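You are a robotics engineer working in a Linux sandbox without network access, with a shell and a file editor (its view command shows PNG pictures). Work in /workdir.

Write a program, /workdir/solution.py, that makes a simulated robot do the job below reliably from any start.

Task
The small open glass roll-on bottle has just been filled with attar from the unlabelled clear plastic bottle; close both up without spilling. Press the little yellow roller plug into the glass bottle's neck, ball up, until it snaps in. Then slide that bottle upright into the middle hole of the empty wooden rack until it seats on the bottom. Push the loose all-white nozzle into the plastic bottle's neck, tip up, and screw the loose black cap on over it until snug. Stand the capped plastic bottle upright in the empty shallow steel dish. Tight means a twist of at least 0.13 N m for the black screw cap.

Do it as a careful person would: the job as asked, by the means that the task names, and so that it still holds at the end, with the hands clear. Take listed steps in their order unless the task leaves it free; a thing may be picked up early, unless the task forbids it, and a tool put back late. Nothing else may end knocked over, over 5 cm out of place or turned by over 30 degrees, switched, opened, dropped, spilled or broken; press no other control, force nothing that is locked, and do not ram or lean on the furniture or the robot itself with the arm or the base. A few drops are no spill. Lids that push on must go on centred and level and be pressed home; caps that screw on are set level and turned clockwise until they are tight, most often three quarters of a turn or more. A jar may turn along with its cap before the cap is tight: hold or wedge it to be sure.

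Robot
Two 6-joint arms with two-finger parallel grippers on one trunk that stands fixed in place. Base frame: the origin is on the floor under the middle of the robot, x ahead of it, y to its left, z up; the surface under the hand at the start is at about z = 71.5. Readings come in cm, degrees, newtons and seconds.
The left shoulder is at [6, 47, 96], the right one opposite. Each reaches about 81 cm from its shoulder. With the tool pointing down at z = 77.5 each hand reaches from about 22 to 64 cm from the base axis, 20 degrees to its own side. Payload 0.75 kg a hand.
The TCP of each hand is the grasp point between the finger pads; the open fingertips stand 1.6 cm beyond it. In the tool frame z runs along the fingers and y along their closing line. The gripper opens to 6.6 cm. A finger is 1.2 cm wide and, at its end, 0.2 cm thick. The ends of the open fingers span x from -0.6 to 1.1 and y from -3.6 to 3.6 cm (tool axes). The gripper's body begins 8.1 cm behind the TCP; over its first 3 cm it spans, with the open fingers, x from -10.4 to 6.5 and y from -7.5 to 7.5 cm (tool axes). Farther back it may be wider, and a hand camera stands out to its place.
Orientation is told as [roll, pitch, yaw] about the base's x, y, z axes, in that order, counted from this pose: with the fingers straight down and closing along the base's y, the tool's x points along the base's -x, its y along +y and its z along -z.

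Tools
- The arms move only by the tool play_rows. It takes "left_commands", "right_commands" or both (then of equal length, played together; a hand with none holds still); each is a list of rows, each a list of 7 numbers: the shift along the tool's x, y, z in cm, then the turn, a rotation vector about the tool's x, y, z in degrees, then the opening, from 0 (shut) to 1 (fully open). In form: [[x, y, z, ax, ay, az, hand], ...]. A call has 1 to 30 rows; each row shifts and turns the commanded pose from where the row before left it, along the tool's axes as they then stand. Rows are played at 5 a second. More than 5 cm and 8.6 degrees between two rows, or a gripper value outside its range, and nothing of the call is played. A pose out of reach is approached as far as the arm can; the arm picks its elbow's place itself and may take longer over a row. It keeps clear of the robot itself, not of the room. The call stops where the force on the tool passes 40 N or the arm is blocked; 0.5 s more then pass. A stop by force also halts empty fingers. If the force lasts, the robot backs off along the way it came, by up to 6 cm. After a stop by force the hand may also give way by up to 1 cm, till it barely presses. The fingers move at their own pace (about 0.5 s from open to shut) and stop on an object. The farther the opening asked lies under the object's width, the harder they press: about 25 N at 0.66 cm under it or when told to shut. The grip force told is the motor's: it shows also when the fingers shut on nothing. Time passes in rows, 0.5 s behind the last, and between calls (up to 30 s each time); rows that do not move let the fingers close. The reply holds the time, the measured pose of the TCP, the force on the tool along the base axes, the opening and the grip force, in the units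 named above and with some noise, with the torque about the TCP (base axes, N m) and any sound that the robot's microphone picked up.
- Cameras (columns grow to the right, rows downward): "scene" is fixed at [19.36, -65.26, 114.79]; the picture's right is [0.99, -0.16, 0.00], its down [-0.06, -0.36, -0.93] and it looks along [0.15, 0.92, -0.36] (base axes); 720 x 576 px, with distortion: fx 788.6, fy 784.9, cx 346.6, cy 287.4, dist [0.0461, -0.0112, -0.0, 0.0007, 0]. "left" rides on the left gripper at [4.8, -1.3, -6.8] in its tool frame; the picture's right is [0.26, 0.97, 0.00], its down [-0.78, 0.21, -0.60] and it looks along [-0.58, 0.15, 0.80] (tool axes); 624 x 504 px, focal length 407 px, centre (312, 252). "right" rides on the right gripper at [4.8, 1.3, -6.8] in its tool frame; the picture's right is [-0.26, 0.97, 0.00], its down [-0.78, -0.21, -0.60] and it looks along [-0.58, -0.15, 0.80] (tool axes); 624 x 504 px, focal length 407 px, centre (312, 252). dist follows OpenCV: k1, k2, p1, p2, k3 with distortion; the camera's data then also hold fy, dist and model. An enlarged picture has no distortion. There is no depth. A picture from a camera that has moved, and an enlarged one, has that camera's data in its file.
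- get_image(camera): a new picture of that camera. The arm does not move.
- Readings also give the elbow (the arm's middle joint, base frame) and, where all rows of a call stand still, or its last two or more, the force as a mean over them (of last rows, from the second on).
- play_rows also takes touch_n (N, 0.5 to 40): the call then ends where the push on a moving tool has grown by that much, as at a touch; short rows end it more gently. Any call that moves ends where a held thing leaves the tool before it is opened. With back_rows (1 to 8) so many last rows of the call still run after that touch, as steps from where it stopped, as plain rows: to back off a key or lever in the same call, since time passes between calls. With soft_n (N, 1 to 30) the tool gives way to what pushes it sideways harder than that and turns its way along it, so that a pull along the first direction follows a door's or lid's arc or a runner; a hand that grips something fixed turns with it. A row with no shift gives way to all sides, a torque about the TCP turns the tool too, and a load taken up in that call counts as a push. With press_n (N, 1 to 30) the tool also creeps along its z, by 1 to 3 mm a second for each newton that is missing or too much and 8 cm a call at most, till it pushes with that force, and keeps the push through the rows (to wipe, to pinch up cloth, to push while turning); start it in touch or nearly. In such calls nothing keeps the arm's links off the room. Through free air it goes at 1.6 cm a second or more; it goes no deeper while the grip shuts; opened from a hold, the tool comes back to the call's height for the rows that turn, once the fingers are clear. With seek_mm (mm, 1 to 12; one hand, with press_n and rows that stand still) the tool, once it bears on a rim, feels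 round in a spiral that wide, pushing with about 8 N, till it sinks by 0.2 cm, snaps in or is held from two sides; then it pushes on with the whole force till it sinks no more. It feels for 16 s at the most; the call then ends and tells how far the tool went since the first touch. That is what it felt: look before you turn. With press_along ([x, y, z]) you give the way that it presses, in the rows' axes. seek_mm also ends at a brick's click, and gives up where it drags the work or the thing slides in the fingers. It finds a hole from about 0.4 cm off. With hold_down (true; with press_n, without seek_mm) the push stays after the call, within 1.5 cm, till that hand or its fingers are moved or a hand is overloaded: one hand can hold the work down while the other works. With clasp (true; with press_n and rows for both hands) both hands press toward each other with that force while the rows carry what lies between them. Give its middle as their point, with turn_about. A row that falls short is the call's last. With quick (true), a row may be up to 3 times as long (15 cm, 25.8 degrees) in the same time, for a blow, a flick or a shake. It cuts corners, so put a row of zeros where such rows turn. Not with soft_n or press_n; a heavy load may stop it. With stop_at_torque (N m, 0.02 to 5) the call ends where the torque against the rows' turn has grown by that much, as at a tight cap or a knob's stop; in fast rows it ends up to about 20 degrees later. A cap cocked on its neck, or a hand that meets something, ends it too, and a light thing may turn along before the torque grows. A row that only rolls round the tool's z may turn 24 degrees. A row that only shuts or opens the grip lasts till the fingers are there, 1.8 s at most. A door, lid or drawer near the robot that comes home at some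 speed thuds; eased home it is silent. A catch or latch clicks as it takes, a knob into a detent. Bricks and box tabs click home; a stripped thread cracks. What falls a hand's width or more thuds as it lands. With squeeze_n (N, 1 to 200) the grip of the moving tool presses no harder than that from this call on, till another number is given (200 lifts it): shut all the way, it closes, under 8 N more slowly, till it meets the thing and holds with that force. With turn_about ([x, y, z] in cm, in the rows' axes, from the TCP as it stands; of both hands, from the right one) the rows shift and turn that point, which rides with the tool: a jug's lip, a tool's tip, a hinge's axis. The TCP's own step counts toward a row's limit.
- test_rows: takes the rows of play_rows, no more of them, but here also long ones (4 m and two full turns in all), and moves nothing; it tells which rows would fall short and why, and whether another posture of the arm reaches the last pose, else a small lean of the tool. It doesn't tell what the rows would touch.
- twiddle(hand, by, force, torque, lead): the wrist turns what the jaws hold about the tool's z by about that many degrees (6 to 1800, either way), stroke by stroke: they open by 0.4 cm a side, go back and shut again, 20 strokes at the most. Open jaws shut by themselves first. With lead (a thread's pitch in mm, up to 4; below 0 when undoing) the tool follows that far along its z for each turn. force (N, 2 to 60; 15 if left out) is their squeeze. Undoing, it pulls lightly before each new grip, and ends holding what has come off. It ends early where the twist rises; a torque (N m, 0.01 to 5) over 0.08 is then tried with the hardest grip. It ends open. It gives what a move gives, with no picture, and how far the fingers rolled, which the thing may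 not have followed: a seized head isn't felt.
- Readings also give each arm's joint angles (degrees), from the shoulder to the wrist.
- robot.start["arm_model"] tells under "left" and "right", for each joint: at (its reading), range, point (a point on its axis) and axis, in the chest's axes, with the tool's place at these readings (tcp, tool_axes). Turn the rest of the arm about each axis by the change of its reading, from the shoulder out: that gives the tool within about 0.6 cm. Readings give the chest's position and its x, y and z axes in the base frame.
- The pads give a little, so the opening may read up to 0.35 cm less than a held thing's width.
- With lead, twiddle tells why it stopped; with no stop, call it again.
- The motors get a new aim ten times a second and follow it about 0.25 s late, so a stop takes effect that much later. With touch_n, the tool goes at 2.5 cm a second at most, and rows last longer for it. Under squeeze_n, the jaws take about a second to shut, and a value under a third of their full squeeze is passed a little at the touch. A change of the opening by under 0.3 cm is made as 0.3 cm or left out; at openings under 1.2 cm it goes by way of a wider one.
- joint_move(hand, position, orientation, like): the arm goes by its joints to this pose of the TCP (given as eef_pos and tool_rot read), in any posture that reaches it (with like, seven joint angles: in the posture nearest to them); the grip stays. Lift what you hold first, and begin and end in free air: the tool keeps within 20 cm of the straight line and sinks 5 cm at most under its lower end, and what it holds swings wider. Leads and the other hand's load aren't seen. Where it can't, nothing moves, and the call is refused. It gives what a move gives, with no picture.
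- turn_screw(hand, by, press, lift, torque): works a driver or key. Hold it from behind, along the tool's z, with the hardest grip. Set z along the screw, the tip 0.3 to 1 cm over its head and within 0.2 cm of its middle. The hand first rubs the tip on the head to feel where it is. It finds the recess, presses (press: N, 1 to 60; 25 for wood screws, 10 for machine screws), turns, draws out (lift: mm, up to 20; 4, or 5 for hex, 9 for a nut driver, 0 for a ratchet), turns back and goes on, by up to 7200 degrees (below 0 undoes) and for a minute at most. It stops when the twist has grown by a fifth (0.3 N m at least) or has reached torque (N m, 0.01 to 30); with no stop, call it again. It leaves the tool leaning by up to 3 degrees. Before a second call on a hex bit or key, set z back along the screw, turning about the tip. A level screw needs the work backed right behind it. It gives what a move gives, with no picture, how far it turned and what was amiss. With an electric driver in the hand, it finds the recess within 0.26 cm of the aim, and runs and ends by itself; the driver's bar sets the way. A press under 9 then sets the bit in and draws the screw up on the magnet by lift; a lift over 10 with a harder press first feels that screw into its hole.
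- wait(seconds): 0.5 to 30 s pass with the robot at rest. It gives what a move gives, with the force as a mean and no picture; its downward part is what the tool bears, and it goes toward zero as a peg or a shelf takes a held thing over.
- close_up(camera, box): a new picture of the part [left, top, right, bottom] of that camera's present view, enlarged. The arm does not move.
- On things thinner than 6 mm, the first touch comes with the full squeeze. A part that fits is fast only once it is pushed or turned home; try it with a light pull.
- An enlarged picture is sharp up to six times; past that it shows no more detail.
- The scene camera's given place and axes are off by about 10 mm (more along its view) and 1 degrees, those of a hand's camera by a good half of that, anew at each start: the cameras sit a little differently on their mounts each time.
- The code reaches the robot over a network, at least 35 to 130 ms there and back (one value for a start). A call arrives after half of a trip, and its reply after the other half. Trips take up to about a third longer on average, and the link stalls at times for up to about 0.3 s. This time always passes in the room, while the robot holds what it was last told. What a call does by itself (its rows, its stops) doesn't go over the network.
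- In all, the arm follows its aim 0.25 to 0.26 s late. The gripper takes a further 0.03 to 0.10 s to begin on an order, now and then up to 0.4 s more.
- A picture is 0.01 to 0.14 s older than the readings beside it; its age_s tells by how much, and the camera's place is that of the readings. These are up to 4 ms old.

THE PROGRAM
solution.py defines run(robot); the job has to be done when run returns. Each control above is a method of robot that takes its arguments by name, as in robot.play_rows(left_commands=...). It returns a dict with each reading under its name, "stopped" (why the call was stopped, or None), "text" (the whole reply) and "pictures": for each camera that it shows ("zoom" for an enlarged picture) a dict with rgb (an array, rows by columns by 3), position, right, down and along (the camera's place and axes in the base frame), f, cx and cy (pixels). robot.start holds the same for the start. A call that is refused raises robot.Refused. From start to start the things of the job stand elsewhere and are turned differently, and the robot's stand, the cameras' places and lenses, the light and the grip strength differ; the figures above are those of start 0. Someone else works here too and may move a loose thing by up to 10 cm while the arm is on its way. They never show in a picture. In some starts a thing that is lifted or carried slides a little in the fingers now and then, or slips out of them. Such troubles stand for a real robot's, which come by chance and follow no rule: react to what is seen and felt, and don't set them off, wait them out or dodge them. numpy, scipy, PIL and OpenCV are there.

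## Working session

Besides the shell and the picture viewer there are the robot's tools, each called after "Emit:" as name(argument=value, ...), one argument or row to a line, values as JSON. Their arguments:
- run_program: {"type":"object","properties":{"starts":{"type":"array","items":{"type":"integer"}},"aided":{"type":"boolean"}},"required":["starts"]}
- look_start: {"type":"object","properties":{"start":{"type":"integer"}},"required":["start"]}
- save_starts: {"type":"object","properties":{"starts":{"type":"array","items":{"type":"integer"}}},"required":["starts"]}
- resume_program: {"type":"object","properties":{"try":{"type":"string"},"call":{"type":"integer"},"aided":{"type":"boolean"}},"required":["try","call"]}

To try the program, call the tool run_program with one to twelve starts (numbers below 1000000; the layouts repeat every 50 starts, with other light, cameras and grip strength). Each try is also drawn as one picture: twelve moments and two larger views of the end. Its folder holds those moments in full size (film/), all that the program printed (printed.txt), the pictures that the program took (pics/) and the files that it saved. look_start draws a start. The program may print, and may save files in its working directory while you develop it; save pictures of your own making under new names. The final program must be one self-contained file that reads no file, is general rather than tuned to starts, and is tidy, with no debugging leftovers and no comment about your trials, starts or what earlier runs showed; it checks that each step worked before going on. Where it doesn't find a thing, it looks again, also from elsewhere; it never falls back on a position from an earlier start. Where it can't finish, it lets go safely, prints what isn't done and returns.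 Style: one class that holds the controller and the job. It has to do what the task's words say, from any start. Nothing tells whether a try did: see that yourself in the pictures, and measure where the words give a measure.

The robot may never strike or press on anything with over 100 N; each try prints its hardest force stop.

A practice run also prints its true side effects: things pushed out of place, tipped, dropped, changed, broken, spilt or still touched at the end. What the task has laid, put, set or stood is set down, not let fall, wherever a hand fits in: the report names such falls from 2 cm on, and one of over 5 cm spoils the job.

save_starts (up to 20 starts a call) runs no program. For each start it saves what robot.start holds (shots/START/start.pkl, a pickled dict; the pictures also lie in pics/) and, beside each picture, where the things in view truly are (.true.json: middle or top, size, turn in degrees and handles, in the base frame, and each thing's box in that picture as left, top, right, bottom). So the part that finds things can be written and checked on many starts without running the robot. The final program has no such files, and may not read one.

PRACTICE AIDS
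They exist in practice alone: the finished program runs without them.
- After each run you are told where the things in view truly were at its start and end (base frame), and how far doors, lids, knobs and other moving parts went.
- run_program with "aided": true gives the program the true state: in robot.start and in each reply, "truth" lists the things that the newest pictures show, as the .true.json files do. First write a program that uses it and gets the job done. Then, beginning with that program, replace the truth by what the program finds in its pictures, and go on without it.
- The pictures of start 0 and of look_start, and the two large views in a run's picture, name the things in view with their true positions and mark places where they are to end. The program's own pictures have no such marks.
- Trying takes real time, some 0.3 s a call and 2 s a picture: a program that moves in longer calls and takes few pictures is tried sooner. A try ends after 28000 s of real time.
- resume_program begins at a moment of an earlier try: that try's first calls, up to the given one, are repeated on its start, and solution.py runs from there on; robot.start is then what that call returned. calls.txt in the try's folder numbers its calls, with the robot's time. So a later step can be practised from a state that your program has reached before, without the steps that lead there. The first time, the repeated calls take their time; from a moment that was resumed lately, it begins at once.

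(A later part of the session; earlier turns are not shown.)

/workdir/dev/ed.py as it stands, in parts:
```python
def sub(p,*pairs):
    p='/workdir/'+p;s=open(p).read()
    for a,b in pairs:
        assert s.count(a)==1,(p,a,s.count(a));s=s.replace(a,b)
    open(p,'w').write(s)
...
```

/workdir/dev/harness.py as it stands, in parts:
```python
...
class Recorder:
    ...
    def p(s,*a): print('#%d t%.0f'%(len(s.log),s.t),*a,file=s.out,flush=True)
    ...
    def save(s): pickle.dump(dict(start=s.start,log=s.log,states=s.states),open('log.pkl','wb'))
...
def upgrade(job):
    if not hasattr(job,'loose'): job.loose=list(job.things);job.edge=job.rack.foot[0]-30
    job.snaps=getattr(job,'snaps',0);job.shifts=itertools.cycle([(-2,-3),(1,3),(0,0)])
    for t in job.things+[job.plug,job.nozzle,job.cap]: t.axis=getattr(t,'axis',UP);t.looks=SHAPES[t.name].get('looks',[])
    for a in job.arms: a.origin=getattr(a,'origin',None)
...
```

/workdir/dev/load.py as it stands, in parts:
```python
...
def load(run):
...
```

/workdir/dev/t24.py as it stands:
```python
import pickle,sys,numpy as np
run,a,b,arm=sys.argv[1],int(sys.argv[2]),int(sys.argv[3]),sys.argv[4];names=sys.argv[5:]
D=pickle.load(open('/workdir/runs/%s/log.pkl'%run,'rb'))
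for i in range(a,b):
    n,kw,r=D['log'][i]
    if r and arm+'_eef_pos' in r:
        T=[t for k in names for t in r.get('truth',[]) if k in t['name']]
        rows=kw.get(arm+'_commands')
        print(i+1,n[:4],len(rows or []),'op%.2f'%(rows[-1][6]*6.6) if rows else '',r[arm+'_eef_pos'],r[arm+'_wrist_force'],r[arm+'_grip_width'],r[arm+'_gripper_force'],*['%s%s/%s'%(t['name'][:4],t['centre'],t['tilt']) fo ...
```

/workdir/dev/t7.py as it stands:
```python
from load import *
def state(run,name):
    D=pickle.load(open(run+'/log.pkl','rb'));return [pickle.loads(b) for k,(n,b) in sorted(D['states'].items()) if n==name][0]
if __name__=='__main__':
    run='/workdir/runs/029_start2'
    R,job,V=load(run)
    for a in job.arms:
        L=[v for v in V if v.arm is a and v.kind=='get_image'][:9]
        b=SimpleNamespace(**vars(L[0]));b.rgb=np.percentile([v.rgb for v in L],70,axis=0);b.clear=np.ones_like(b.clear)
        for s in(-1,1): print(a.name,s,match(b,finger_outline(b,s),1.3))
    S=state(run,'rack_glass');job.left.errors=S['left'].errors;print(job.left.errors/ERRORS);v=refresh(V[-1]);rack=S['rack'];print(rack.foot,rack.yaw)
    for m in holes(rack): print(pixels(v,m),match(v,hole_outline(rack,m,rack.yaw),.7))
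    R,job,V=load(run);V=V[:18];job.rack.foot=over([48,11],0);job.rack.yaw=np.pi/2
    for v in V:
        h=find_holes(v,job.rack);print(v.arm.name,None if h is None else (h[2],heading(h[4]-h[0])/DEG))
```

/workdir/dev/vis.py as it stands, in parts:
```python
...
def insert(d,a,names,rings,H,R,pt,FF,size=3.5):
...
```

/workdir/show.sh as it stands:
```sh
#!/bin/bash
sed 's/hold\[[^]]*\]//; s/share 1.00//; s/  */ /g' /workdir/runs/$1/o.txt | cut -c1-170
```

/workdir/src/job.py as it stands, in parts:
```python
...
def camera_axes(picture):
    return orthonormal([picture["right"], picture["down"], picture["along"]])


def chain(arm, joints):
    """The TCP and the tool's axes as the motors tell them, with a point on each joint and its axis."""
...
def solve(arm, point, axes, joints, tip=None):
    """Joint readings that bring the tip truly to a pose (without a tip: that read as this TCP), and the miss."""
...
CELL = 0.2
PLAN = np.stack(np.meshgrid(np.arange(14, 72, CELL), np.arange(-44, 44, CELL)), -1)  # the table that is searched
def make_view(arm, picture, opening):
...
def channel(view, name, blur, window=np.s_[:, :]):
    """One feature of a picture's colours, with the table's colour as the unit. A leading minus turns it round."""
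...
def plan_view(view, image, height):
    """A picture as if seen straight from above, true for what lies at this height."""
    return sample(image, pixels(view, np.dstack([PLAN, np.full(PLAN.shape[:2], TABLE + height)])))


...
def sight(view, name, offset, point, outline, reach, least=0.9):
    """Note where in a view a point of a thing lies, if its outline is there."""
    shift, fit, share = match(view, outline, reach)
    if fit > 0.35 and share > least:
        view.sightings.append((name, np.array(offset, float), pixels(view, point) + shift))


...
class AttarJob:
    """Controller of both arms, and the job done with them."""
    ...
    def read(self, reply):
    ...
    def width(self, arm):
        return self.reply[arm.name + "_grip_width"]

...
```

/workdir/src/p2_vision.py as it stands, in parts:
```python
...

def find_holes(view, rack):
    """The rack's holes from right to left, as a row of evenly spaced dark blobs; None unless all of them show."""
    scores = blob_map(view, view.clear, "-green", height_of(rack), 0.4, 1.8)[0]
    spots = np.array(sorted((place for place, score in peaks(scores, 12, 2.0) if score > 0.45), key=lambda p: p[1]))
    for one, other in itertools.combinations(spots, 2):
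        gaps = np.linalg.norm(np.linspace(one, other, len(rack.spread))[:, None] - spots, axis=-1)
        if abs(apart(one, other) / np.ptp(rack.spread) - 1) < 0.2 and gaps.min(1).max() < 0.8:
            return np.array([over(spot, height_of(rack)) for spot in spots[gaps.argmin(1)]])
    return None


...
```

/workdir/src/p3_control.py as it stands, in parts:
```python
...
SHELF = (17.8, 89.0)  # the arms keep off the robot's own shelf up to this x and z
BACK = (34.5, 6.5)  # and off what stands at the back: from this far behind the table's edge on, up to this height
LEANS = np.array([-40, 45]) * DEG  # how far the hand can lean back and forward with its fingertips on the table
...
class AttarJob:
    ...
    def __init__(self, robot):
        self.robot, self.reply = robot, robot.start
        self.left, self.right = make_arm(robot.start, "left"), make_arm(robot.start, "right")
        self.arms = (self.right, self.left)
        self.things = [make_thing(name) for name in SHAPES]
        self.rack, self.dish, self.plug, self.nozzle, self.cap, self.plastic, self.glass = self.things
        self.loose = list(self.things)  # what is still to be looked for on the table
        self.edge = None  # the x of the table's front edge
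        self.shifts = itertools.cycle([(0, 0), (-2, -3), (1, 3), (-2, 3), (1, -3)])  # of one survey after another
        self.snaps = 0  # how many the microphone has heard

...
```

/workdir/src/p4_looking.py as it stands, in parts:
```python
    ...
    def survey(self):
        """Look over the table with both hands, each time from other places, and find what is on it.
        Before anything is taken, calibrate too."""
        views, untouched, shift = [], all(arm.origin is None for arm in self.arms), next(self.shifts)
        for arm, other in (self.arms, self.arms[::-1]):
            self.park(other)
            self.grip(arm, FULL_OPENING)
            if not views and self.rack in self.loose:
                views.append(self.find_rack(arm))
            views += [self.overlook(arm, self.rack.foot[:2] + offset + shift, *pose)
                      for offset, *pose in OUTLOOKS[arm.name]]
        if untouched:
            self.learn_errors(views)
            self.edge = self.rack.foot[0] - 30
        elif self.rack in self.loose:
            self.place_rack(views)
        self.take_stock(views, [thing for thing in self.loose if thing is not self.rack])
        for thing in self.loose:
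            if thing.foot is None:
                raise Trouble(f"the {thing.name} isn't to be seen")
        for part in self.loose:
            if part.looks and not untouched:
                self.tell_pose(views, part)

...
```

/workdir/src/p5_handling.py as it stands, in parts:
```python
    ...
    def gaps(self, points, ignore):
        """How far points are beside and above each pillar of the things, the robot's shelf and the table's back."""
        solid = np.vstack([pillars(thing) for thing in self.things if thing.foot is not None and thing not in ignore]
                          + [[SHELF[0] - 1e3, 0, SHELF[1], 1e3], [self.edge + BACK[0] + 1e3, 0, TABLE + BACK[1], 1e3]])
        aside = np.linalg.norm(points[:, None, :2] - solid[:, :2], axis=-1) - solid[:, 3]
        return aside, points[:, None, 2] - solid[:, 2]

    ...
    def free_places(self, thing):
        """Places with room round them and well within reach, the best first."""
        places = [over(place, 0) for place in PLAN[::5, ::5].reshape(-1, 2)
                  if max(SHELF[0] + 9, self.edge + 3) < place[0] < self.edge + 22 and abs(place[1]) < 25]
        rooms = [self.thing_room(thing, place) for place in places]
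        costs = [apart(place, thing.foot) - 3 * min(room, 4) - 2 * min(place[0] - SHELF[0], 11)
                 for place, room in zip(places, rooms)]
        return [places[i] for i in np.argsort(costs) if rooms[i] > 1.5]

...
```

```bash
cd /workdir; ./sum.sh 057; for d in runs/057_*; do tail -1 $d/o.txt | cut -c1-330; done; cat sum.sh
```

```text
== 057_start401 #446 t558 twists:16 regrips:1
== 057_start402 #407 t492 twists:15 regrips:1
== 057_start405 #421 t512 twists:17 regrips:1
== 057_start407 #464 t552 twists:16 regrips:1
== 057_start410 #420 t528 twists:22 regrips:1
#264 t320 !!SLID nozzle -0.21 [28.55 -0.16 80.64] nozz[28.4, -0.4, 81.6]/8 w0.52 F[-2.3, 4.0, 6.2] Mz-0.04
== 057_start413 #468 t573 twists:17 regrips:1
#391 t481 REFUSED joint_move it found no way there; nothing moved
== 057_start438 #400 t510 twists:14 regrips:1
== 057_start440 #429 t547 twists:15 regrips:1
#171 t220 !!SLID glass -0.31 [43.33 6.03 73.01] glas[42.9, 6.1, 76.1]/1 w1.66 F[-0.6, 0.5, 3.7] Mz0.01
== 057_start443 #426 t518 twists:15 regrips:1
== 057_start444 #449 t553 twists:14 regrips:1
== 057_start448 #561 t676 twists:16 regrips:1
#220 t254 TEXT stopped in row 7 (left hand): the held thing left the tool; the commanded pose is now the measured one 
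#220 t254 TROUBLE fit_nozzle the plastic bottle slipped from the fingers check_hold:1099 < move:714 < travel:784 < haul:1118 < bring:1149 < fit_nozzle
== 057_start449 #417 t507 twists:15 regrips:1
#258 t300 !!SLID nozzle -0.22 [29.08 2.1 80.44] nozz[28.5, 2.2, 81.4]/16 w0.48 F[-2.5, 4.9, 4.7] Mz-0.03
#259 t303 !!SLID nozzle 0.30 [29.01 2.19 80.04] nozz[28.5, 2.1, 81.0]/2 w0.52 F[-5.7, 10.2, 1.9] Mz-0.02
#446 t558 END plug[53.0, 6.2, 78.9]/0 glas[53.0, 6.2, 75.6]/0 rack[53.0, 6.1, 73.0]/0 nozz[49.1, -14.1, 81.1]/0 plas[49.1, -14.1, 76.5]/0 cap[49.1, -14.1, 81.2]/0 dish[49.2, -13.9, 72.4]/0
#407 t492 END plug[47.9, 11.2, 78.9]/0 glas[47.9, 11.2, 75.6]/0 rack[48.0, 11.0, 73.0]/0 nozz[44.0, -6.1, 81.1]/0 plas[44.0, -6.1, 76.5]/0 cap[44.0, -6.1, 81.2]/0 dish[44.1, -6.0, 72.4]/0
#421 t512 END plug[47.9, 11.1, 78.9]/0 glas[47.9, 11.1, 75.6]/0 rack[48.0, 11.0, 73.0]/0 nozz[44.4, -5.9, 81.1]/0 plas[44.4, -5.9, 76.5]/0 cap[44.4, -5.9, 81.2]/0 dish[44.5, -6.0, 72.4]/0
#464 t552 END plug[47.9, 11.1, 78.9]/0 glas[47.9, 11.1, 75.6]/0 rack[48.0, 11.0, 73.0]/0 nozz[44.5, -6.1, 81.1]/0 plas[44.5, -6.1, 76.5]/0 cap[44.5, -6.1, 81.2]/0 dish[44.5, -6.0, 72.4]/0
#420 t528 END plug[47.8, 16.2, 78.9]/0 glas[47.8, 16.2, 75.6]/0 rack[47.9, 16.0, 73.0]/0 nozz[44.7, -1.1, 81.1]/0 plas[44.7, -1.1, 76.5]/0 cap[44.7, -1.1, 81.2]/0 dish[44.5, -1.0, 72.4]/0
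#468 t573 END plug[48.0, 6.2, 78.9]/0 glas[48.0, 6.2, 75.6]/0 rack[48.0, 6.0, 73.0]/0 nozz[44.1, -16.6, 81.1]/0 plas[44.1, -16.6, 76.5]/0 cap[44.1, -16.6, 81.2]/0 dish[44.3, -16.3, 72.4]/0
#400 t510 END plug[47.9, 16.1, 78.9]/0 glas[47.9, 16.1, 75.6]/0 rack[48.0, 16.0, 73.0]/0 nozz[44.4, -1.4, 81.1]/0 plas[44.4, -1.4, 76.5]/0 cap[44.4, -1.4, 81.2]/0 dish[44.5, -1.0, 72.4]/0
#429 t547 END plug[43.0, 6.0, 78.9]/0 glas[43.0, 6.0, 75.6]/0 rack[43.0, 6.0, 73.0]/0 nozz[39.4, -11.2, 81.1]/0 plas[39.4, -11.2, 76.5]/0 cap[39.4, -11.2, 81.2]/0 dish[39.5, -11.0, 72.4]/0
#426 t518 END plug[47.8, 11.1, 78.9]/0 glas[47.8, 11.1, 75.6]/0 rack[47.9, 11.0, 73.0]/0 nozz[44.7, -6.1, 81.1]/0 plas[44.7, -6.1, 76.5]/0 cap[44.7, -6.1, 81.2]/0 dish[44.5, -6.0, 72.4]/0
#449 t553 END plug[48.0, 11.0, 78.9]/0 glas[48.0, 11.0, 75.6]/0 rack[48.0, 11.0, 73.0]/0 nozz[44.6, -6.2, 81.1]/0 plas[44.6, -6.2, 76.5]/0 cap[44.6, -6.2, 81.2]/0 dish[44.5, -6.0, 72.4]/0
#561 t676 END plug[48.1, 16.0, 78.9]/0 glas[48.1, 16.0, 75.6]/0 rack[48.0, 16.0, 73.0]/0 nozz[44.7, -1.1, 81.1]/0 plas[44.7, -1.1, 76.5]/0 cap[44.7, -1.1, 81.2]/0 dish[44.5, -1.0, 72.4]/0
#417 t507 END plug[42.9, 16.0, 78.9]/0 glas[42.9, 16.0, 75.6]/0 rack[43.0, 16.0, 73.0]/0 nozz[39.7, -1.0, 81.1]/0 plas[39.7, -1.0, 76.5]/0 cap[39.7, -1.0, 81.2]/0 dish[39.5, -1.0, 72.4]/0
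#!/bin/bash
# one-screen summary of a batch: ./sum.sh 038
for d in /workdir/runs/$1_*; do echo "== $(basename $d) $(tail -1 $d/o.txt | cut -d' ' -f1-2) twists:$(grep -c 'play twist_in' $d/o.txt) regrips:$(grep -c ' regrip ' $d/o.txt)"; grep -E 'TROUBLE|!!|FAIL|REFUSED|TEXT [^N]' $d/o.txt | sed 's/hold\[[^]]*\]//; s/  */ /g' | cut -c1-150 | head -${2:-8}; done
```

View /workdir/runs/057_start448/film.png

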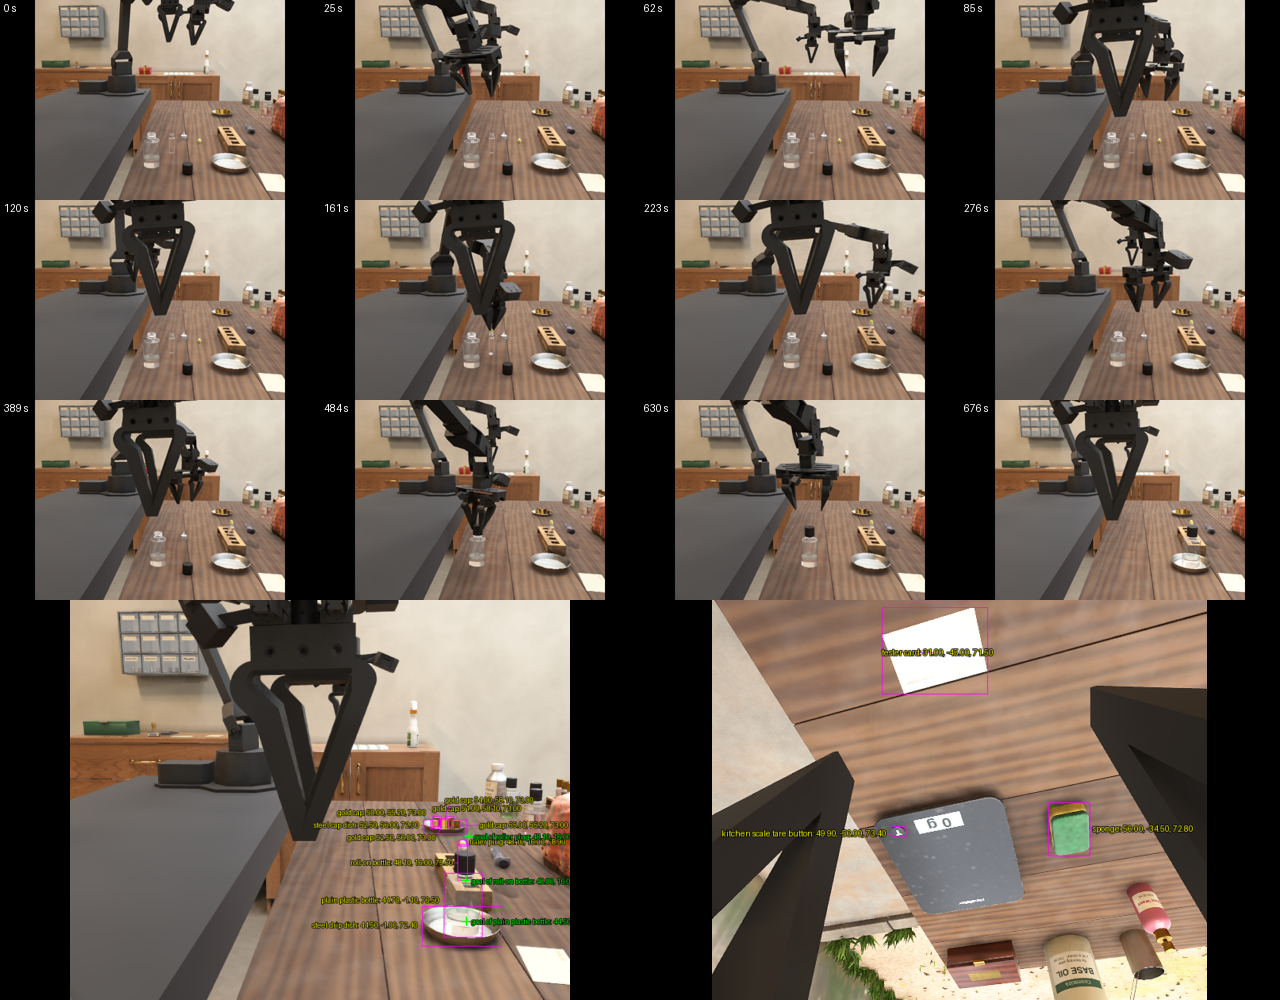

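```bash
cd /workdir; for r in 029_start0 039_start203 041_start208 041_start215 041_start216 041_start224 048_start295 055_start363 056_start384 057_start448; do echo "== $r"; awk '/ pick /{n++; last=$0} /left the tool/{print n, substr(last,1,60), "|", substr($0,1,50)}' runs/$r/o.txt; done; echo; grep -H '!!SLID' runs/0{38,39,41,48,54,55,56,57}_*/o.txt | awk '{v=$5<0?-$5:$5; if (v>0.35) print $1,$2,$4,$5}' | cut -c6- | head -40; grep -H '!!MOVED' runs/0{38,39,41,48,54,55,56,57}_*/o.txt | cut -c6-140 | head -30
```

```text
== 029_start0
1 #78 t96 pick left plug yaw76/lean0 | #113 t146    TEXT stopped in row 5 (left hand): th
== 039_start203
2 #107 t143 pick left plug yaw-113/lean0 | #132 t177    TEXT stopped in row 18 (left hand): t
== 041_start208
1 #78 t96 pick left plug yaw-71/lean0 | #119 t142    TEXT stopped in row 2 (left hand): th
== 041_start215
4 #237 t272 pick right plastic bottle yaw64/lean0 | #277 t309    TEXT stopped in row 4 (right hand): t
== 041_start216
2 #107 t145 pick left plug yaw-48/lean0 | #164 t203    TEXT stopped in row 1 (left hand): th
== 041_start224
2 #114 t152 pick left plug yaw-45/lean0 | #170 t212    TEXT stopped in row 4 (left hand): th
== 048_start295
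4 #198 t244 pick right plastic bottle yaw153/lean0 | #223 t273    TEXT stopped in row 10 (right hand): 
== 055_start363
4 #227 t274 pick right plastic bottle yaw56/lean0 | #249 t298    TEXT stopped in row 5 (right hand): t
== 056_start384
3 #199 t240 pick left plastic bottle yaw-173/lean0 | #221 t262    TEXT stopped in row 1 (left hand): th
== 057_start448
3 #196 t230 pick left plastic bottle yaw-160/lean0 | #220 t254    TEXT stopped in row 7 (left hand): th

038_start204/o.txt:#366 t476 plastic -0.59
038_start208/o.txt:#261 t338 glass -0.99
038_start208/o.txt:#263 t340 glass -25.62
038_start208/o.txt:#264 t343 glass -3.80
038_start208/o.txt:#265 t348 glass 9.06
038_start208/o.txt:#266 t351 glass 0.76
038_start214/o.txt:#321 t409 plastic 0.38
041_start215/o.txt:#374 t427 nozzle -0.58
041_start228/o.txt:#518 t628 plastic -0.44
056_start387/o.txt:#398 t492 plastic -0.88
056_start387/o.txt:#400 t495 plastic -0.41
038_start203/o.txt:#126 t160 !!MOVED plug [38.   6.  72.3] plug[37.7, 5.7, 72.1]/80 [ 26.83 -42.38  96.56] [37.99  5.35 73.38]
038_start203/o.txt:#327 t428 !!MOVED plug [37.8  5.7 72.1] plug[38.1, 3.8, 72.1]/80 [ 28.02 -42.03  96.14] [37.38  5.55 72.6 ]
038_start203/o.txt:#431 t563 !!MOVED plug [38.1  3.8 72.1] plug[40.8, 8.6, 72.1]/80 [ 28.13 -42.    96.21] [37.45  3.42 72.66]
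039_start208/o.txt:#344 t389 !!MOVED rack [57.9 11.  73. ] rack[49.2, 10.6, 73.0]/0 [ 28.03 -41.87  96.42] [34.91  8.97 79.45]
039_start228/o.txt:#245 t294 !!MOVED rack [53.  6. 73.] rack[46.2, 4.6, 73.0]/0 [ 28.15 -41.91  96.63] [34.09  0.37 79.63]
041_start216/o.txt:#344 t416 !!MOVED glass [28.8 -1.9 74.8] glas[19.7, 3.2, 72.4]/90 [28.94 -1.89 78.52] [28.11 42.19 96.27]
048_start254/o.txt:#272 t331 !!MOVED nozzle [33.  10.  72.6] nozz[31.3, 12.2, 73.1]/11 [ 28.35 -42.05  96.68] [31.12 12.43 73.7 ]
048_start297/o.txt:#228 t328 !!MOVED plug [43.3 11.8 69.9] plug[44.3, 13.0, 69.9]/180 [ 28.22 -41.97  96.52] [28.18 41.88 96.01]
048_start297/o.txt:#462 t704 !!MOVED plug [57.3 26.9 69.9] plug[58.5, 28.0, 69.9]/180 [ 28.07 -41.85  96.47] [28.14 41.98 95.99]
054_start335/o.txt:#301 t372 !!MOVED cap [30.2 -1.7 81.7] cap[30.3, -2.2, 81.9]/13 [30.08 -2.07 82.02] [28.09 41.82 96.56]
054_start342/o.txt:#308 t417 !!MOVED cap [30.2 -1.  81.6] cap[14.9, -4.4, 66.5]/113 [31.09 -0.86 80.93] [27.99 41.83 96.76]
055_start356/o.txt:#347 t437 !!MOVED dish [44.5 -1.  72.4] dish[43.0, -3.1, 72.4]/0 [ 25.89 -41.94  95.94] [42.32  6.29 75.34]
055_start356/o.txt:#348 t438 !!MOVED dish [43.  -3.1 72.4] dish[40.9, -6.1, 72.4]/0 [ 25.89 -41.94  95.94] [42.17  6.44 75.24]
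055_start362/o.txt:#152 t184 !!MOVED dish [44.5 -6.  72.4] dish[39.8, -5.3, 72.4]/0 [ 28.51 -42.41  96.3 ] [38.62  2.48 76.44]
055_start362/o.txt:#153 t184 !!MOVED dish [39.8 -5.3 72.4] dish[38.3, -5.1, 72.4]/0 [ 28.51 -42.41  96.3 ] [38.58  2.51 76.33]
```

```bash
cd /workdir; python3 dev/t24.py 057_start448 215 222 left plastic | cut -c1-200; python3 dev/t24.py 056_start384 216 223 left plastic| cut -c1-200; python3 dev/t24.py 055_start363 244 251 right plastic| cut -c1-200;  python3 dev/t24.py 048_start295 218 225 right plastic| cut -c1-200; for b in 054 055 056 057; do for d in runs/${b}_*; do echo -n "$(basename $d|cut -c10-):$(grep -c 'haul' $d/o.txt)/$(awk '/fit_nozzle/{f=1} /screw_cap/{f=0} f&&/pick .* plastic/{n++} END{print n+0}' $d/o.txt) "; done; echo; done
```

```text
216 play 1 op4.10 [23.4, -2.23, 81.14] [0.5, -3.1, -1.8] 4.11 0.0 plai[23.6, -1.9, 76.1]/0
217 play 1 op0.00 [23.41, -2.23, 81.15] [0.7, -3.6, -0.5] 2.04 28.5 plai[23.6, -1.9, 76.1]/1
218 wait 0  [23.41, -2.2, 81.16] [0.1, -3.6, -0.7] 2.04 28.2 plai[23.6, -1.9, 76.1]/1
219 play 1 op0.00 [23.48, -2.12, 82.11] [0.4, 0.5, -8.4] 2.04 28.0 plai[23.7, -1.8, 77.1]/1
220 play 15 op0.00 [25.97, -1.02, 82.43] [1.0, 0.2, 0.5] 0.0 16.5 plai[25.3, -0.9, 76.1]/0
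221 play 2 op0.00 [25.96, -1.04, 82.45] [0.3, -0.2, -7.0] 0.0 16.8 plai[25.3, -0.9, 76.1]/0
222 play 1 op4.10 [26.0, -1.04, 82.47] [3.9, -6.8, -5.8] 4.07 0.0 plai[25.3, -0.9, 76.1]/0
217 play 1 op4.10 [22.69, 3.38, 80.9] [-1.7, 4.2, -2.3] 4.08 0.0 plai[23.4, 4.0, 76.1]/0
218 play 1 op0.00 [22.69, 3.34, 80.9] [-1.6, 4.6, -0.3] 2.01 32.8 plai[23.4, 4.0, 76.1]/1
219 wait 0  [22.7, 3.33, 80.91] [-2.0, 4.4, -0.3] 2.01 33.4 plai[23.4, 4.0, 76.1]/0
220 play 2 op0.00 [22.63, 3.31, 82.25] [-0.2, 3.3, -8.9] 2.07 0.4 plai[23.3, 4.0, 76.9]/1
221 play 17 op0.00 [22.67, 3.22, 82.33] [3.9, -9.0, 1.0] 0.0 21.4 plai[23.3, 4.1, 76.1]/0
222 play 2 op0.00 [22.63, 3.3, 82.37] [-0.7, 5.4, -8.8] 0.0 20.4 plai[23.3, 4.1, 76.1]/0
223 play 1 op4.10 [22.65, 3.29, 82.41] [3.9, -7.1, -5.1] 4.11 0.0 plai[23.3, 4.1, 76.1]/0
245 play 1 op4.10 [33.99, -5.63, 81.24] [-2.3, -4.1, -2.0] 4.07 0.1 plai[34.1, -6.8, 76.1]/0
246 play 1 op0.00 [34.03, -5.57, 81.25] [6.0, 8.9, 0.0] 2.04 30.1 plai[34.1, -6.8, 76.1]/0
247 wait 0  [34.03, -5.57, 81.25] [4.9, 8.4, 0.1] 2.04 29.6 plai[34.1, -6.8, 76.1]/0
248 play 1 op0.00 [33.91, -5.61, 82.28] [-2.0, -3.5, -8.8] 2.04 29.3 plai[34.0, -6.8, 77.1]/1
249 play 5 op0.00 [30.49, -0.45, 82.48] [0.9, 1.8, 2.4] 0.0 18.9 plai[31.4, -2.6, 76.1]/0
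250 play 2 op0.00 [30.51, -0.43, 82.51] [1.3, 2.4, -5.7] 0.0 19.2 plai[31.4, -2.6, 76.1]/0
251 play 1 op4.10 [30.54, -0.39, 82.57] [7.1, 12.9, -4.5] 4.07 0.0 plai[31.4, -2.6, 76.1]/0
219 play 1 op4.10 [24.11, -10.02, 81.29] [0.8, -0.1, -3.4] 4.13 0.1 plai[24.3, -10.1, 76.1]/0
220 play 1 op0.00 [24.07, -10.01, 81.29] [3.6, 5.9, -0.2] 2.02 33.5 plai[24.2, -10.1, 76.1]/1
221 wait 0  [24.05, -10.02, 81.29] [3.3, 6.4, 0.2] 2.02 33.2 plai[24.2, -10.2, 76.1]/1
222 play 1 op0.00 [24.05, -10.04, 82.34] [-0.5, -1.1, -10.1] 2.02 32.5 plai[24.2, -10.2, 77.2]/1
223 play 14 op0.00 [27.38, -3.61, 82.51] [4.3, 7.0, 1.2] 0.0 16.3 plai[26.3, -5.5, 76.1]/0
224 play 2 op0.00 [27.45, -3.53, 82.64] [4.3, 7.7, -4.2] 0.0 16.1 plai[26.3, -5.5, 76.1]/0
225 play 1 op4.10 [27.46, -3.51, 82.67] [0.5, 0.9, -7.0] 4.08 0.1 plai[26.3, -5.5, 76.1]/0
301:6/1 308:2/0 314:5/0 317:6/1 320:6/1 335:7/1 339:5/1 342:5/1 346:0/0 347:7/1 
356:8/1 357:7/1 358:6/1 360:6/1 361:6/1 362:6/1 363:9/2 389:8/1 392:6/1 396:6/1 
369:6/1 371:6/1 372:6/0 373:6/1 375:6/1 377:6/1 379:6/1 380:6/1 381:6/1 384:8/2 386:6/1 387:8/1 
401:6/1 402:5/0 405:6/1 407:7/1 410:6/1 413:7/1 438:5/0 440:6/1 443:6/1 444:6/1 448:8/1 449:6/1 
```

```bash
cd /workdir; ls dev; cat dev/t12.py | head -30; ls runs/057_start448 | head -20; ls runs/057_start448/pics | head -8; du -sh runs; df -h . | tail -1; awk 'length>120{print FILENAME": "FNR": "length}' src/job.py; python3 -m pyflakes src/job.py 2>&1 | head
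```

```text
__pycache__
a1.py
a10.py
a2.py
a3.py
a4.py
a5.py
a6.py
a7.py
a8.py
a9.py
b1.py
cal.py
cal_0.pkl
cal_2.pkl
ed.py
ex.py
harness.py
lib.py
load.py
mot.py
plan.py
plan_new.txt
plan_old.txt
t1.py
t10.py
t11.py
t12.py
t14.py
t15.py
t16.py
t17.py
t18.py
t19.py
t2.py
t20.py
t21.py
t22.py
t23.py
t24.py
t25.py
t26.py
t27.py
t28.py
t29.py
t3.py
t30.py
t31.py
t32.py
t33.py
t34.py
t35.py
t36.py
t4.py
t5.py
t6.py
t7.py
t8.py
t9.py
truepose.py
vis.py
x_a.py
x_b.py
x_c.py
x_d.py
x_e.py
x_f.py
x_survey.py
from t7 import *
def views(run):
    D=pickle.load(open(run+'/log.pkl','rb'));S=pickle.loads(sorted(D['states'].items())[-1][1][1]);job=AttarJob(SimpleNamespace(start=D['start']))
    for a in job.arms: a.errors=S[a.name].errors
    F=pics(run);L=[(i,n,kw,r) for i,(n,kw,r) in enumerate(D['log']) if r and r['pictures']];V={}
    for (i,n,kw,r),f in zip(L[::-1],F[::-1]):
        if kw['camera']=='scene': continue
        last=[x[2] for x in D['log'][:i] if x[2] and 'time' in x[2]][-1]
        job.read(last);arm=getattr(job,kw['camera']);p=dict(list(r['pictures'].values())[0]);p['rgb']=np.array(Image.open(f))
        axes=camera_axes(p)@arm.sight.T;arm.joints=solve(arm,p['position']-axes@arm.eye,axes,arm.joints)[0]
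        v=V[i+1]=make_view(arm,p,job.width(arm));v.file=f;v.T={t['name']:t for t in r.get('truth',[])}
    return job,S,V
if __name__=='__main__':
    job,S,V=views('/workdir/runs/035_start2');b=S['plastic']
    for k in (375,382):
        v=V[k];tcp,A=tool_pose(v.arm,v.joints,np.zeros(3));f0=tcp+A@[.42,0,10.79]
        for dz in np.arange(-.9,.5,.15):
            f,q,sh=fit_rings(v,b,f0+UP*dz,.6);print(k,'%.2f'%dz,A.T@(f-tcp),'%.2f %.2f'%(q,sh))
calls.txt
film
film.png
log.pkl
o.txt
pics
printed.txt
solution.py
v107.jpg
v110.jpg
v117.jpg
v126.jpg
v147.jpg
v150.jpg
v166.jpg
v191.jpg
v201.jpg
v204.jpg
v215.jpg
v326.jpg
000_left.json
000_left.png
000_right.json
000_right.png
000_scene.json
000_scene.png
008_right.json
008_right.png
5.0G	runs
/dev/vda        252G  6.7G   75G   9% /
python3.13: No module named pyflakes
```

```bash
cd /workdir/dev; cat > u1.py <<'E'
import sys,pickle,glob,numpy as np,cv2
sys.path.insert(0,'/workdir/src')
import job as J
from job import *
from PIL import Image
def views(run,upto=105):
    D=pickle.load(open(run+'/log.pkl','rb'));S=pickle.loads([v for k,v in sorted(D['states'].items()) if v[0]=='plug_glass'][0][1]);job=AttarJob(SimpleNamespace(start=D['start']))
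    for a in job.arms: a.errors=S[a.name].errors
    F=sorted(f for f in glob.glob(run+'/pics/*.png') if not f.split('/')[-1].startswith('000'))
    L=[(i,n,kw,r) for i,(n,kw,r) in enumerate(D['log']) if r and r['pictures']];V=[]
    for (i,n,kw,r),f in zip(L,F):
        if n!='get_image' or len(V)>=24: continue
        last=[x[2] for x in D['log'][:i] if x[2] and 'time' in x[2]][-1]
        job.read(last);arm=getattr(job,kw['camera']);p=dict(list(r['pictures'].values())[0]);p['rgb']=np.array(Image.open(f))
        arm.joints=solve(arm,chain(arm,arm.joints)[0],camera_axes(p)@arm.sight.T,arm.joints)[0]
        V.append(make_view(arm,p,job.width(arm)))
    return job,S,V
if __name__=='__main__':
    J.PLAN=np.stack(np.meshgrid(np.arange(4,72,CELL),np.arange(-44,44,CELL)),-1)
    ims=[]
    for run in sys.argv[1:]:
        job,S,V=views('/workdir/runs/'+run)
        P=[np.where((plan_view(v,v.clear,0)>.99)[...,None],plan_view(v,v.rgb,0),np.nan) for v in V]
        im=np.nan_to_num(np.nanmedian(P,axis=0)).astype(np.uint8).copy()
        x=int((S['edge']-4)/CELL);im[::8,x]=(255,0,0);ims.append(im)
    Image.fromarray(np.vstack([np.hstack(ims[i:i+4]) for i in range(0,len(ims),4)])).save('/workdir/m1.png')
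E
grep -h "^#.* END" ../runs/05[4567]*/o.txt | grep -o "rack\[[0-9]*" | sort | uniq -c; grep -l "END.*rack\[5[78]" ../runs/05[4567]*/o.txt; python3 u1.py 057_start401 057_start440 057_start448 057_start449 056_start377 056_start381 055_start358 054_start308 2>&1 | grep -v -i warn
```

```text
      2 rack[43
      9 rack[47
     18 rack[48
      2 rack[52
      7 rack[53
      6 rack[58
../runs/054_start308/o.txt
../runs/054_start339/o.txt
../runs/054_start346/o.txt
../runs/055_start358/o.txt
../runs/055_start389/o.txt
../runs/055_start396/o.txt
```

View /workdir/m1.png

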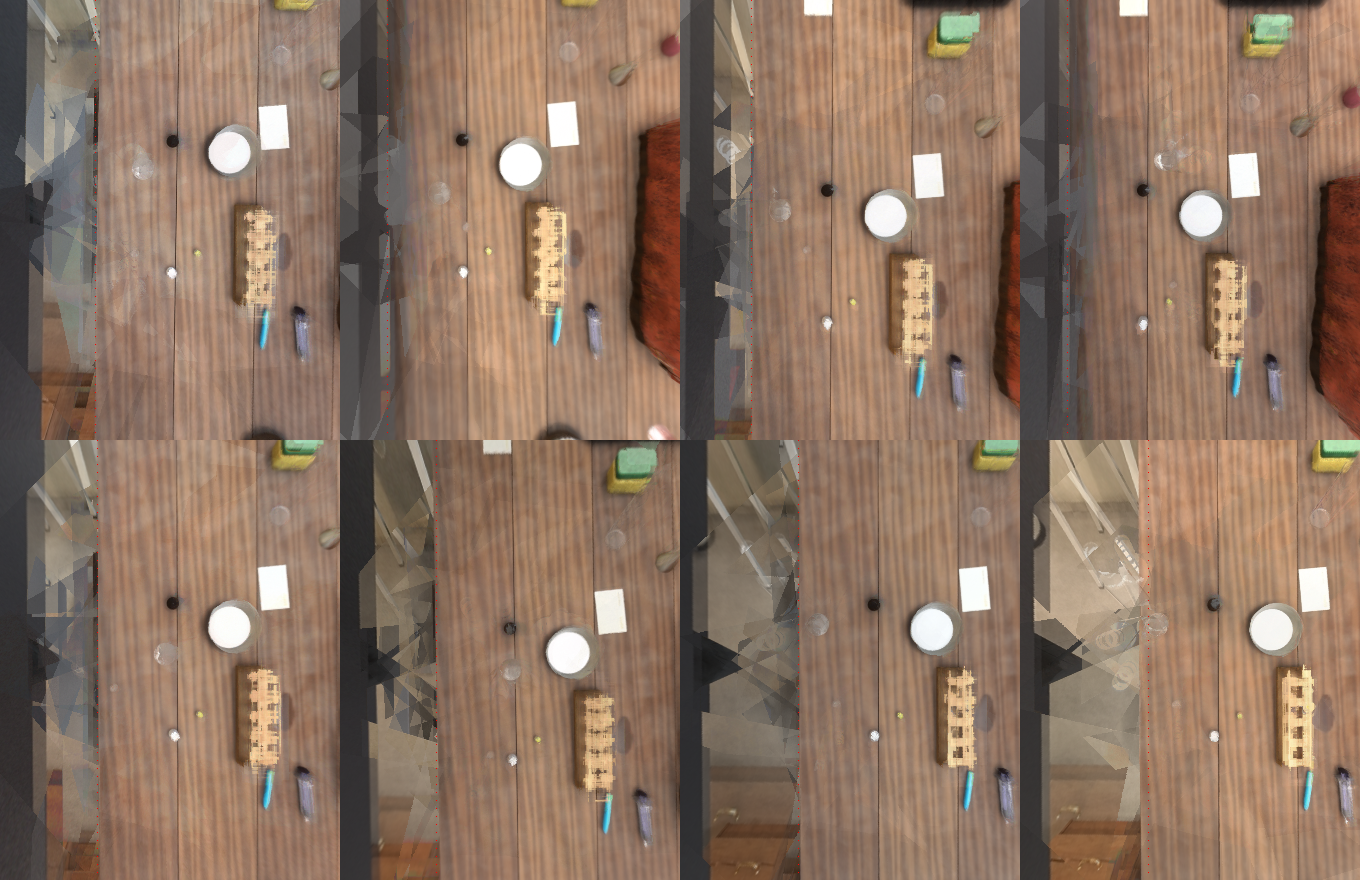

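```bash
cd /workdir/dev; cat > u2.py <<'E'
from u1 import *
import time
np.set_printoptions(precision=2,suppress=True,linewidth=220)
def find_edge(views):
    """The x of the table's front edge: from there on, most of what the views show has the colour of wood."""
    votes = sum(np.sign(0.2 - plan_view(view, channel(view, "pale", 1.5), 0)) * plan_view(view, view.clear, 0) for view in views).sum(0)
    return PLAN[0, np.argmin(np.cumsum(votes)), 0],votes
for run in sorted(glob.glob('/workdir/runs/05[567]_*')):
    job,S,V=views(run)
    e,votes=find_edge(V)
    P=np.array([np.where(plan_view(v,v.clear,0)>.99,plan_view(v,channel(v,'pale',1.5),0),np.nan) for v in V]);m=np.nanmedian(P,axis=(0,1))
    i=int((S['edge']-14)/CELL)
    print(run[-8:],'%.1f %.1f'%(S['edge'],e),m[[max(i+k,0) for k in(-10,-3,3,10,30)]],flush=True)
E
python3 u2.py 2>&1 | grep -v -i warn
```

```text
start356 19.0 18.6 [0.31 0.24 0.1  0.07 0.01]
start357 18.0 18.0 [0.31 0.3  0.05 0.07 0.04]
start358 27.7 27.6 [0.24 0.24 0.02 0.03 0.01]
start360 18.3 18.2 [0.34 0.33 0.07 0.07 0.03]
start361 18.2 18.0 [0.25 0.25 0.09 0.12 0.07]
start362 18.5 18.6 [0.35 0.33 0.08 0.08 0.04]
start363 17.4 17.4 [0.28 0.26 0.06 0.08 0.04]
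start389 28.2 27.8 [0.28 0.22 0.01 0.02 0.01]
start392 17.9 17.8 [0.28 0.26 0.1  0.08 0.03]
start396 28.2 28.0 [ 0.28  0.28  0.02  0.02 -0.01]
start369 18.4 18.2 [0.42 0.33 0.07 0.08 0.04]
start371 18.3 18.2 [0.33 0.29 0.06 0.06 0.02]
start372 17.9 17.8 [0.3  0.29 0.05 0.05 0.01]
start373 18.2 18.2 [0.26 0.26 0.07 0.09 0.05]
start375 18.4 18.4 [0.36 0.32 0.07 0.06 0.01]
start377 23.5 23.2 [ 0.26  0.22  0.05  0.05 -0.02]
start379 18.1 17.8 [0.33 0.28 0.09 0.08 0.04]
start380 17.5 17.6 [0.3  0.29 0.08 0.06 0.01]
start381 23.3 22.4 [ 0.23  0.19  0.06  0.07 -0.03]
start384 17.5 17.6 [0.37 0.31 0.1  0.08 0.01]
start386 18.1 18.0 [0.29 0.25 0.07 0.07 0.02]
start387 23.2 23.0 [ 0.24  0.22  0.07  0.07 -0.04]
start401 23.1 22.8 [0.28 0.24 0.06 0.07 0.01]
start402 17.8 17.8 [0.32 0.31 0.06 0.04 0.01]
start405 18.3 18.2 [0.29 0.26 0.09 0.07 0.02]
start407 18.1 18.0 [0.26 0.27 0.09 0.1  0.06]
start410 18.3 18.2 [0.32 0.3  0.06 0.07 0.04]
start413 17.4 17.4 [0.34 0.34 0.05 0.05 0.02]
start438 18.1 18.0 [0.31 0.32 0.05 0.06 0.02]
start440 13.4 17.8 [0.48 0.48 0.47 0.16 0.05]
start443 18.3 18.2 [0.34 0.32 0.06 0.07 0.03]
start444 18.9 18.8 [0.3  0.28 0.07 0.09 0.06]
start448 18.2 18.2 [0.3  0.27 0.08 0.09 0.04]
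start449 13.5 15.8 [0.48 0.48 0.48 0.22 0.03]
```

```bash
cd /workdir/dev; grep -n "edge" ../src/p[0-9]_*.py plan.py | grep -v "edges\|edge = corners\|zip(edge\|edge of its" | cut -c1-200; cat > e1.py <<'E'
from ed import sub
sub('src/p2_vision.py',('''def find_holes(view, rack):''','''def find_edge(views):
    """The x of the table's front edge: from there on, most of what the views show has the colour of wood."""
    votes = sum(np.sign(0.15 - plan_view(view, channel(view, "pale", 1.5), 0)) * plan_view(view, view.clear, 0)
                for view in views)
    return PLAN[0, np.argmin(np.cumsum(votes.sum(0))), 0]


def find_holes(view, rack):'''))
sub('src/p3_control.py',('''BACK = (34.5, 6.5)  # and off what stands at the back: from this far behind the table's edge on, up to this height''',
'''BACK = (4.5, 6.5)  # and off what stands at the back: from this far behind the rack on, up to this height'''),
('''        self.edge = None  # the x of the table's front edge
''','''        self.edge = self.back = None  # the x of the table's front edge, and of the end of the working space
'''))
sub('src/p4_looking.py',('self.edge = self.rack.foot[0] - 30','self.edge, self.back = find_edge(views), self.rack.foot[0] + BACK[0]'))
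sub('src/p5_handling.py',('[self.edge + BACK[0] + 1e3, 0,','[self.back + 1e3, 0,'),('< place[0] < self.edge + 22 and','< place[0] < self.back - 12.5 and'))
E
python3 e1.py; cd ..; ./build.sh x_a; cd dev; cat plan.py | head -50
```

```text
../src/p3_control.py:22:BACK = (34.5, 6.5)  # and off what stands at the back: from this far behind the table's edge on, up to this height
../src/p3_control.py:43:        self.edge = None  # the x of the table's front edge
../src/p4_looking.py:52:            self.edge = self.rack.foot[0] - 30
../src/p5_handling.py:7:                          + [[SHELF[0] - 1e3, 0, SHELF[1], 1e3], [self.edge + BACK[0] + 1e3, 0, TABLE + BACK[1], 1e3]])
../src/p5_handling.py:25:        return point[0] - ray[0] / ray[2] * (point[2] - TABLE) > self.edge + 0.5
../src/p5_handling.py:68:                  if max(SHELF[0] + 9, self.edge + 3) < place[0] < self.edge + 22 and abs(place[1]) < 25]
plan.py:19:    j.rack.yaw=np.pi/2;j.edge=j.rack.foot[0]-30
from load import *
import json
L=json.load(open('/workdir/layouts.json'));D=pickle.load(open('/workdir/runs/038_start209/log.pkl','rb'))
def sh(A): return '%d/%d'%(yaw_of(A)/DEG,round(lean_of(A)/DEG))
class Mock(AttarJob):
    def pick(s,arm,t,A,tip=TIP):
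        arm.load=t;s.out.append('%s:%s%s'%(arm.name[0].upper(),t.name[:3],'' if abs(lean_of(A))<.01 else '^%d'%round(lean_of(A)/DEG)));arm.hold=TIP+A.T@(-UP*t.grip);arm.joints=posture(arm,t.foot,A,arm.hold)
    def haul(s,arm,g,A,above=1.2):
        s.out[-1]+='>(%d,%d)'%(g[0],g[1]);arm.load.foot=g.copy()
    def set_down(s,arm,f,A,l=0): arm.load.foot=f.copy();arm.load=None
    def inspect(s,*a): pass
    def check_hold(s,*a): pass
    def press_in(s,arm,part,bottle):
        assert s.stance(arm,part,part.foot) is not None and s.takes(arm,bottle,bottle.foot,part) is not None
        s.out.append('%s[%s]'%(arm.name[0].upper(),part.name[:3]));s.join(bottle,part)
for k in (sys.argv[1:] or L):
    j=Mock(SimpleNamespace(start=D['start']));j.out=[];t0=time.time()
    for n in NM: getattr(j,n).foot=over(L[k][n],0)
    j.rack.yaw=np.pi/2;j.edge=j.rack.foot[0]-30
    try:
        j.plug_glass();a,A=j.fetch(j.glass,j.rack);j.set_down(a,j.rack.foot+UP*.8,A);j.fit_nozzle()
        a=j.ready(j.cap);b=j.plastic;j.bring(b,lambda f:j.can_steady(b,f) and apart(a.shoulder,f)<REACH);j.out.append(a.name[0].upper()+'[cap]');j.join(b,j.cap)
        j.bring(b,lambda f:j.can_steady(b,f));j.fetch(b,j.dish)
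    except Trouble as e: j.out.append('TROUBLE %s'%e)
    print(k,' '.join(j.out),'%.0fs'%(time.time()-t0))
```

```bash
cd /workdir; sed -i 's/j.edge=j.rack.foot\[0\]-30/j.edge=j.rack.foot[0]-30;j.back=j.rack.foot[0]+4.5/' dev/plan.py; sed -i 's/^    job.snaps=getattr/    job.back=getattr(job,"back",job.edge+34.5)\n    job.snaps=getattr/' dev/harness.py; grep -H "TEXT [^N]" runs/05[4567]_*/o.txt | cut -c6-200; r=$(grep -l "plug wasn't gripped" runs/055_*/o.txt | cut -d/ -f2); echo $r; ./show.sh $r | grep -B14 -A3 "plug wasn't gripped" | cut -c1-200
```

```text
055_start363/o.txt:#249 t298    TEXT stopped in row 5 (right hand): the held thing left the tool; the commanded pose is now the measured one 
055_start396/o.txt:#121 t157    TEXT stopped in row 1 (left hand): the force on the tool passed its limit at 45 N (the readings are from after the stop); the commanded pose is now the measured on
056_start384/o.txt:#221 t262    TEXT stopped in row 1 (left hand): the held thing left the tool; the commanded pose is now the measured one 
057_start448/o.txt:#220 t254    TEXT stopped in row 7 (left hand): the held thing left the tool; the commanded pose is now the measured one 
055_start396
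#94 t122 stand_up plug
#94 t122 pick left plug yaw-115/lean0
#99 t138 measure plug [48.22 11.22 71.5 ] moved [0. 0.04 0. ] fit 0.79 plug[48.0, 11.0, 72.3]/0
#102 t141 measure plug [48.24 11.2 71.5 ] moved [ 0.02 -0.01 0. ] fit 0.87 plug[48.0, 11.0, 72.3]/0
#107 t145 /settle [48.29 11.24 73.33] w2.90 F[13.6, -14.1, -8.3] Mz0.02
#115 t152 play settle [48.32 11.17 72.55] w2.90 F[1.9, -3.1, -1.7] Mz0.05
#115 t152 /settle [48.32 11.17 72.55] w2.90 F[1.9, -3.1, -1.7] Mz0.05
#117 t153 measure plug [48.22 11.21 71.5 ] moved [-0.02 0.01 0. ] fit 0.87 plug[48.0, 11.0, 72.3]/0
#118 t154 play settle [48.35 11.17 72.58] w2.90 F[-2.8, 1.0, -2.4] Mz0.05
#120 t156 play settle [48.28 11.12 72.69] w2.90 F[-13.6, 10.6, -1.4] Mz0.04
#120 t156 /settle [48.28 11.12 72.69] w2.90 F[-13.6, 10.6, -1.4] Mz0.04
#121 t157 TEXT stopped in row 1 (left hand): the force on the tool passed its limit at 45 N (the readings are from after the stop); the commanded pose is now the measured
#123 t159 play ease [48.51 11.05 71.51] plug[47.9, 10.9, 72.3]/0 w0.00 F[11.4, -9.7, -5.3] Mz0.03
#125 t162 /release [48.6 10.9 75.68] w2.90 F[-0.5, 0.4, -7.8] Mz-0.04
#125 t162 TROUBLE plug_glass the plug wasn't gripped properly take:1075 < pick:1061 < press_in:1231 < plug_glass:1307
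#125 t162 clear_hands
#126 t164 survey
#220 t289 rack [ 0.23 -0.17 0. ] [5, 5, 1, 0, 5, 0, 5, 2, 0, 3, 5, 5, 5, 5, 3, 5, 2, 1, 5, 0, 4, 5] rack[58.0, 11.0, 73.0]/0
```

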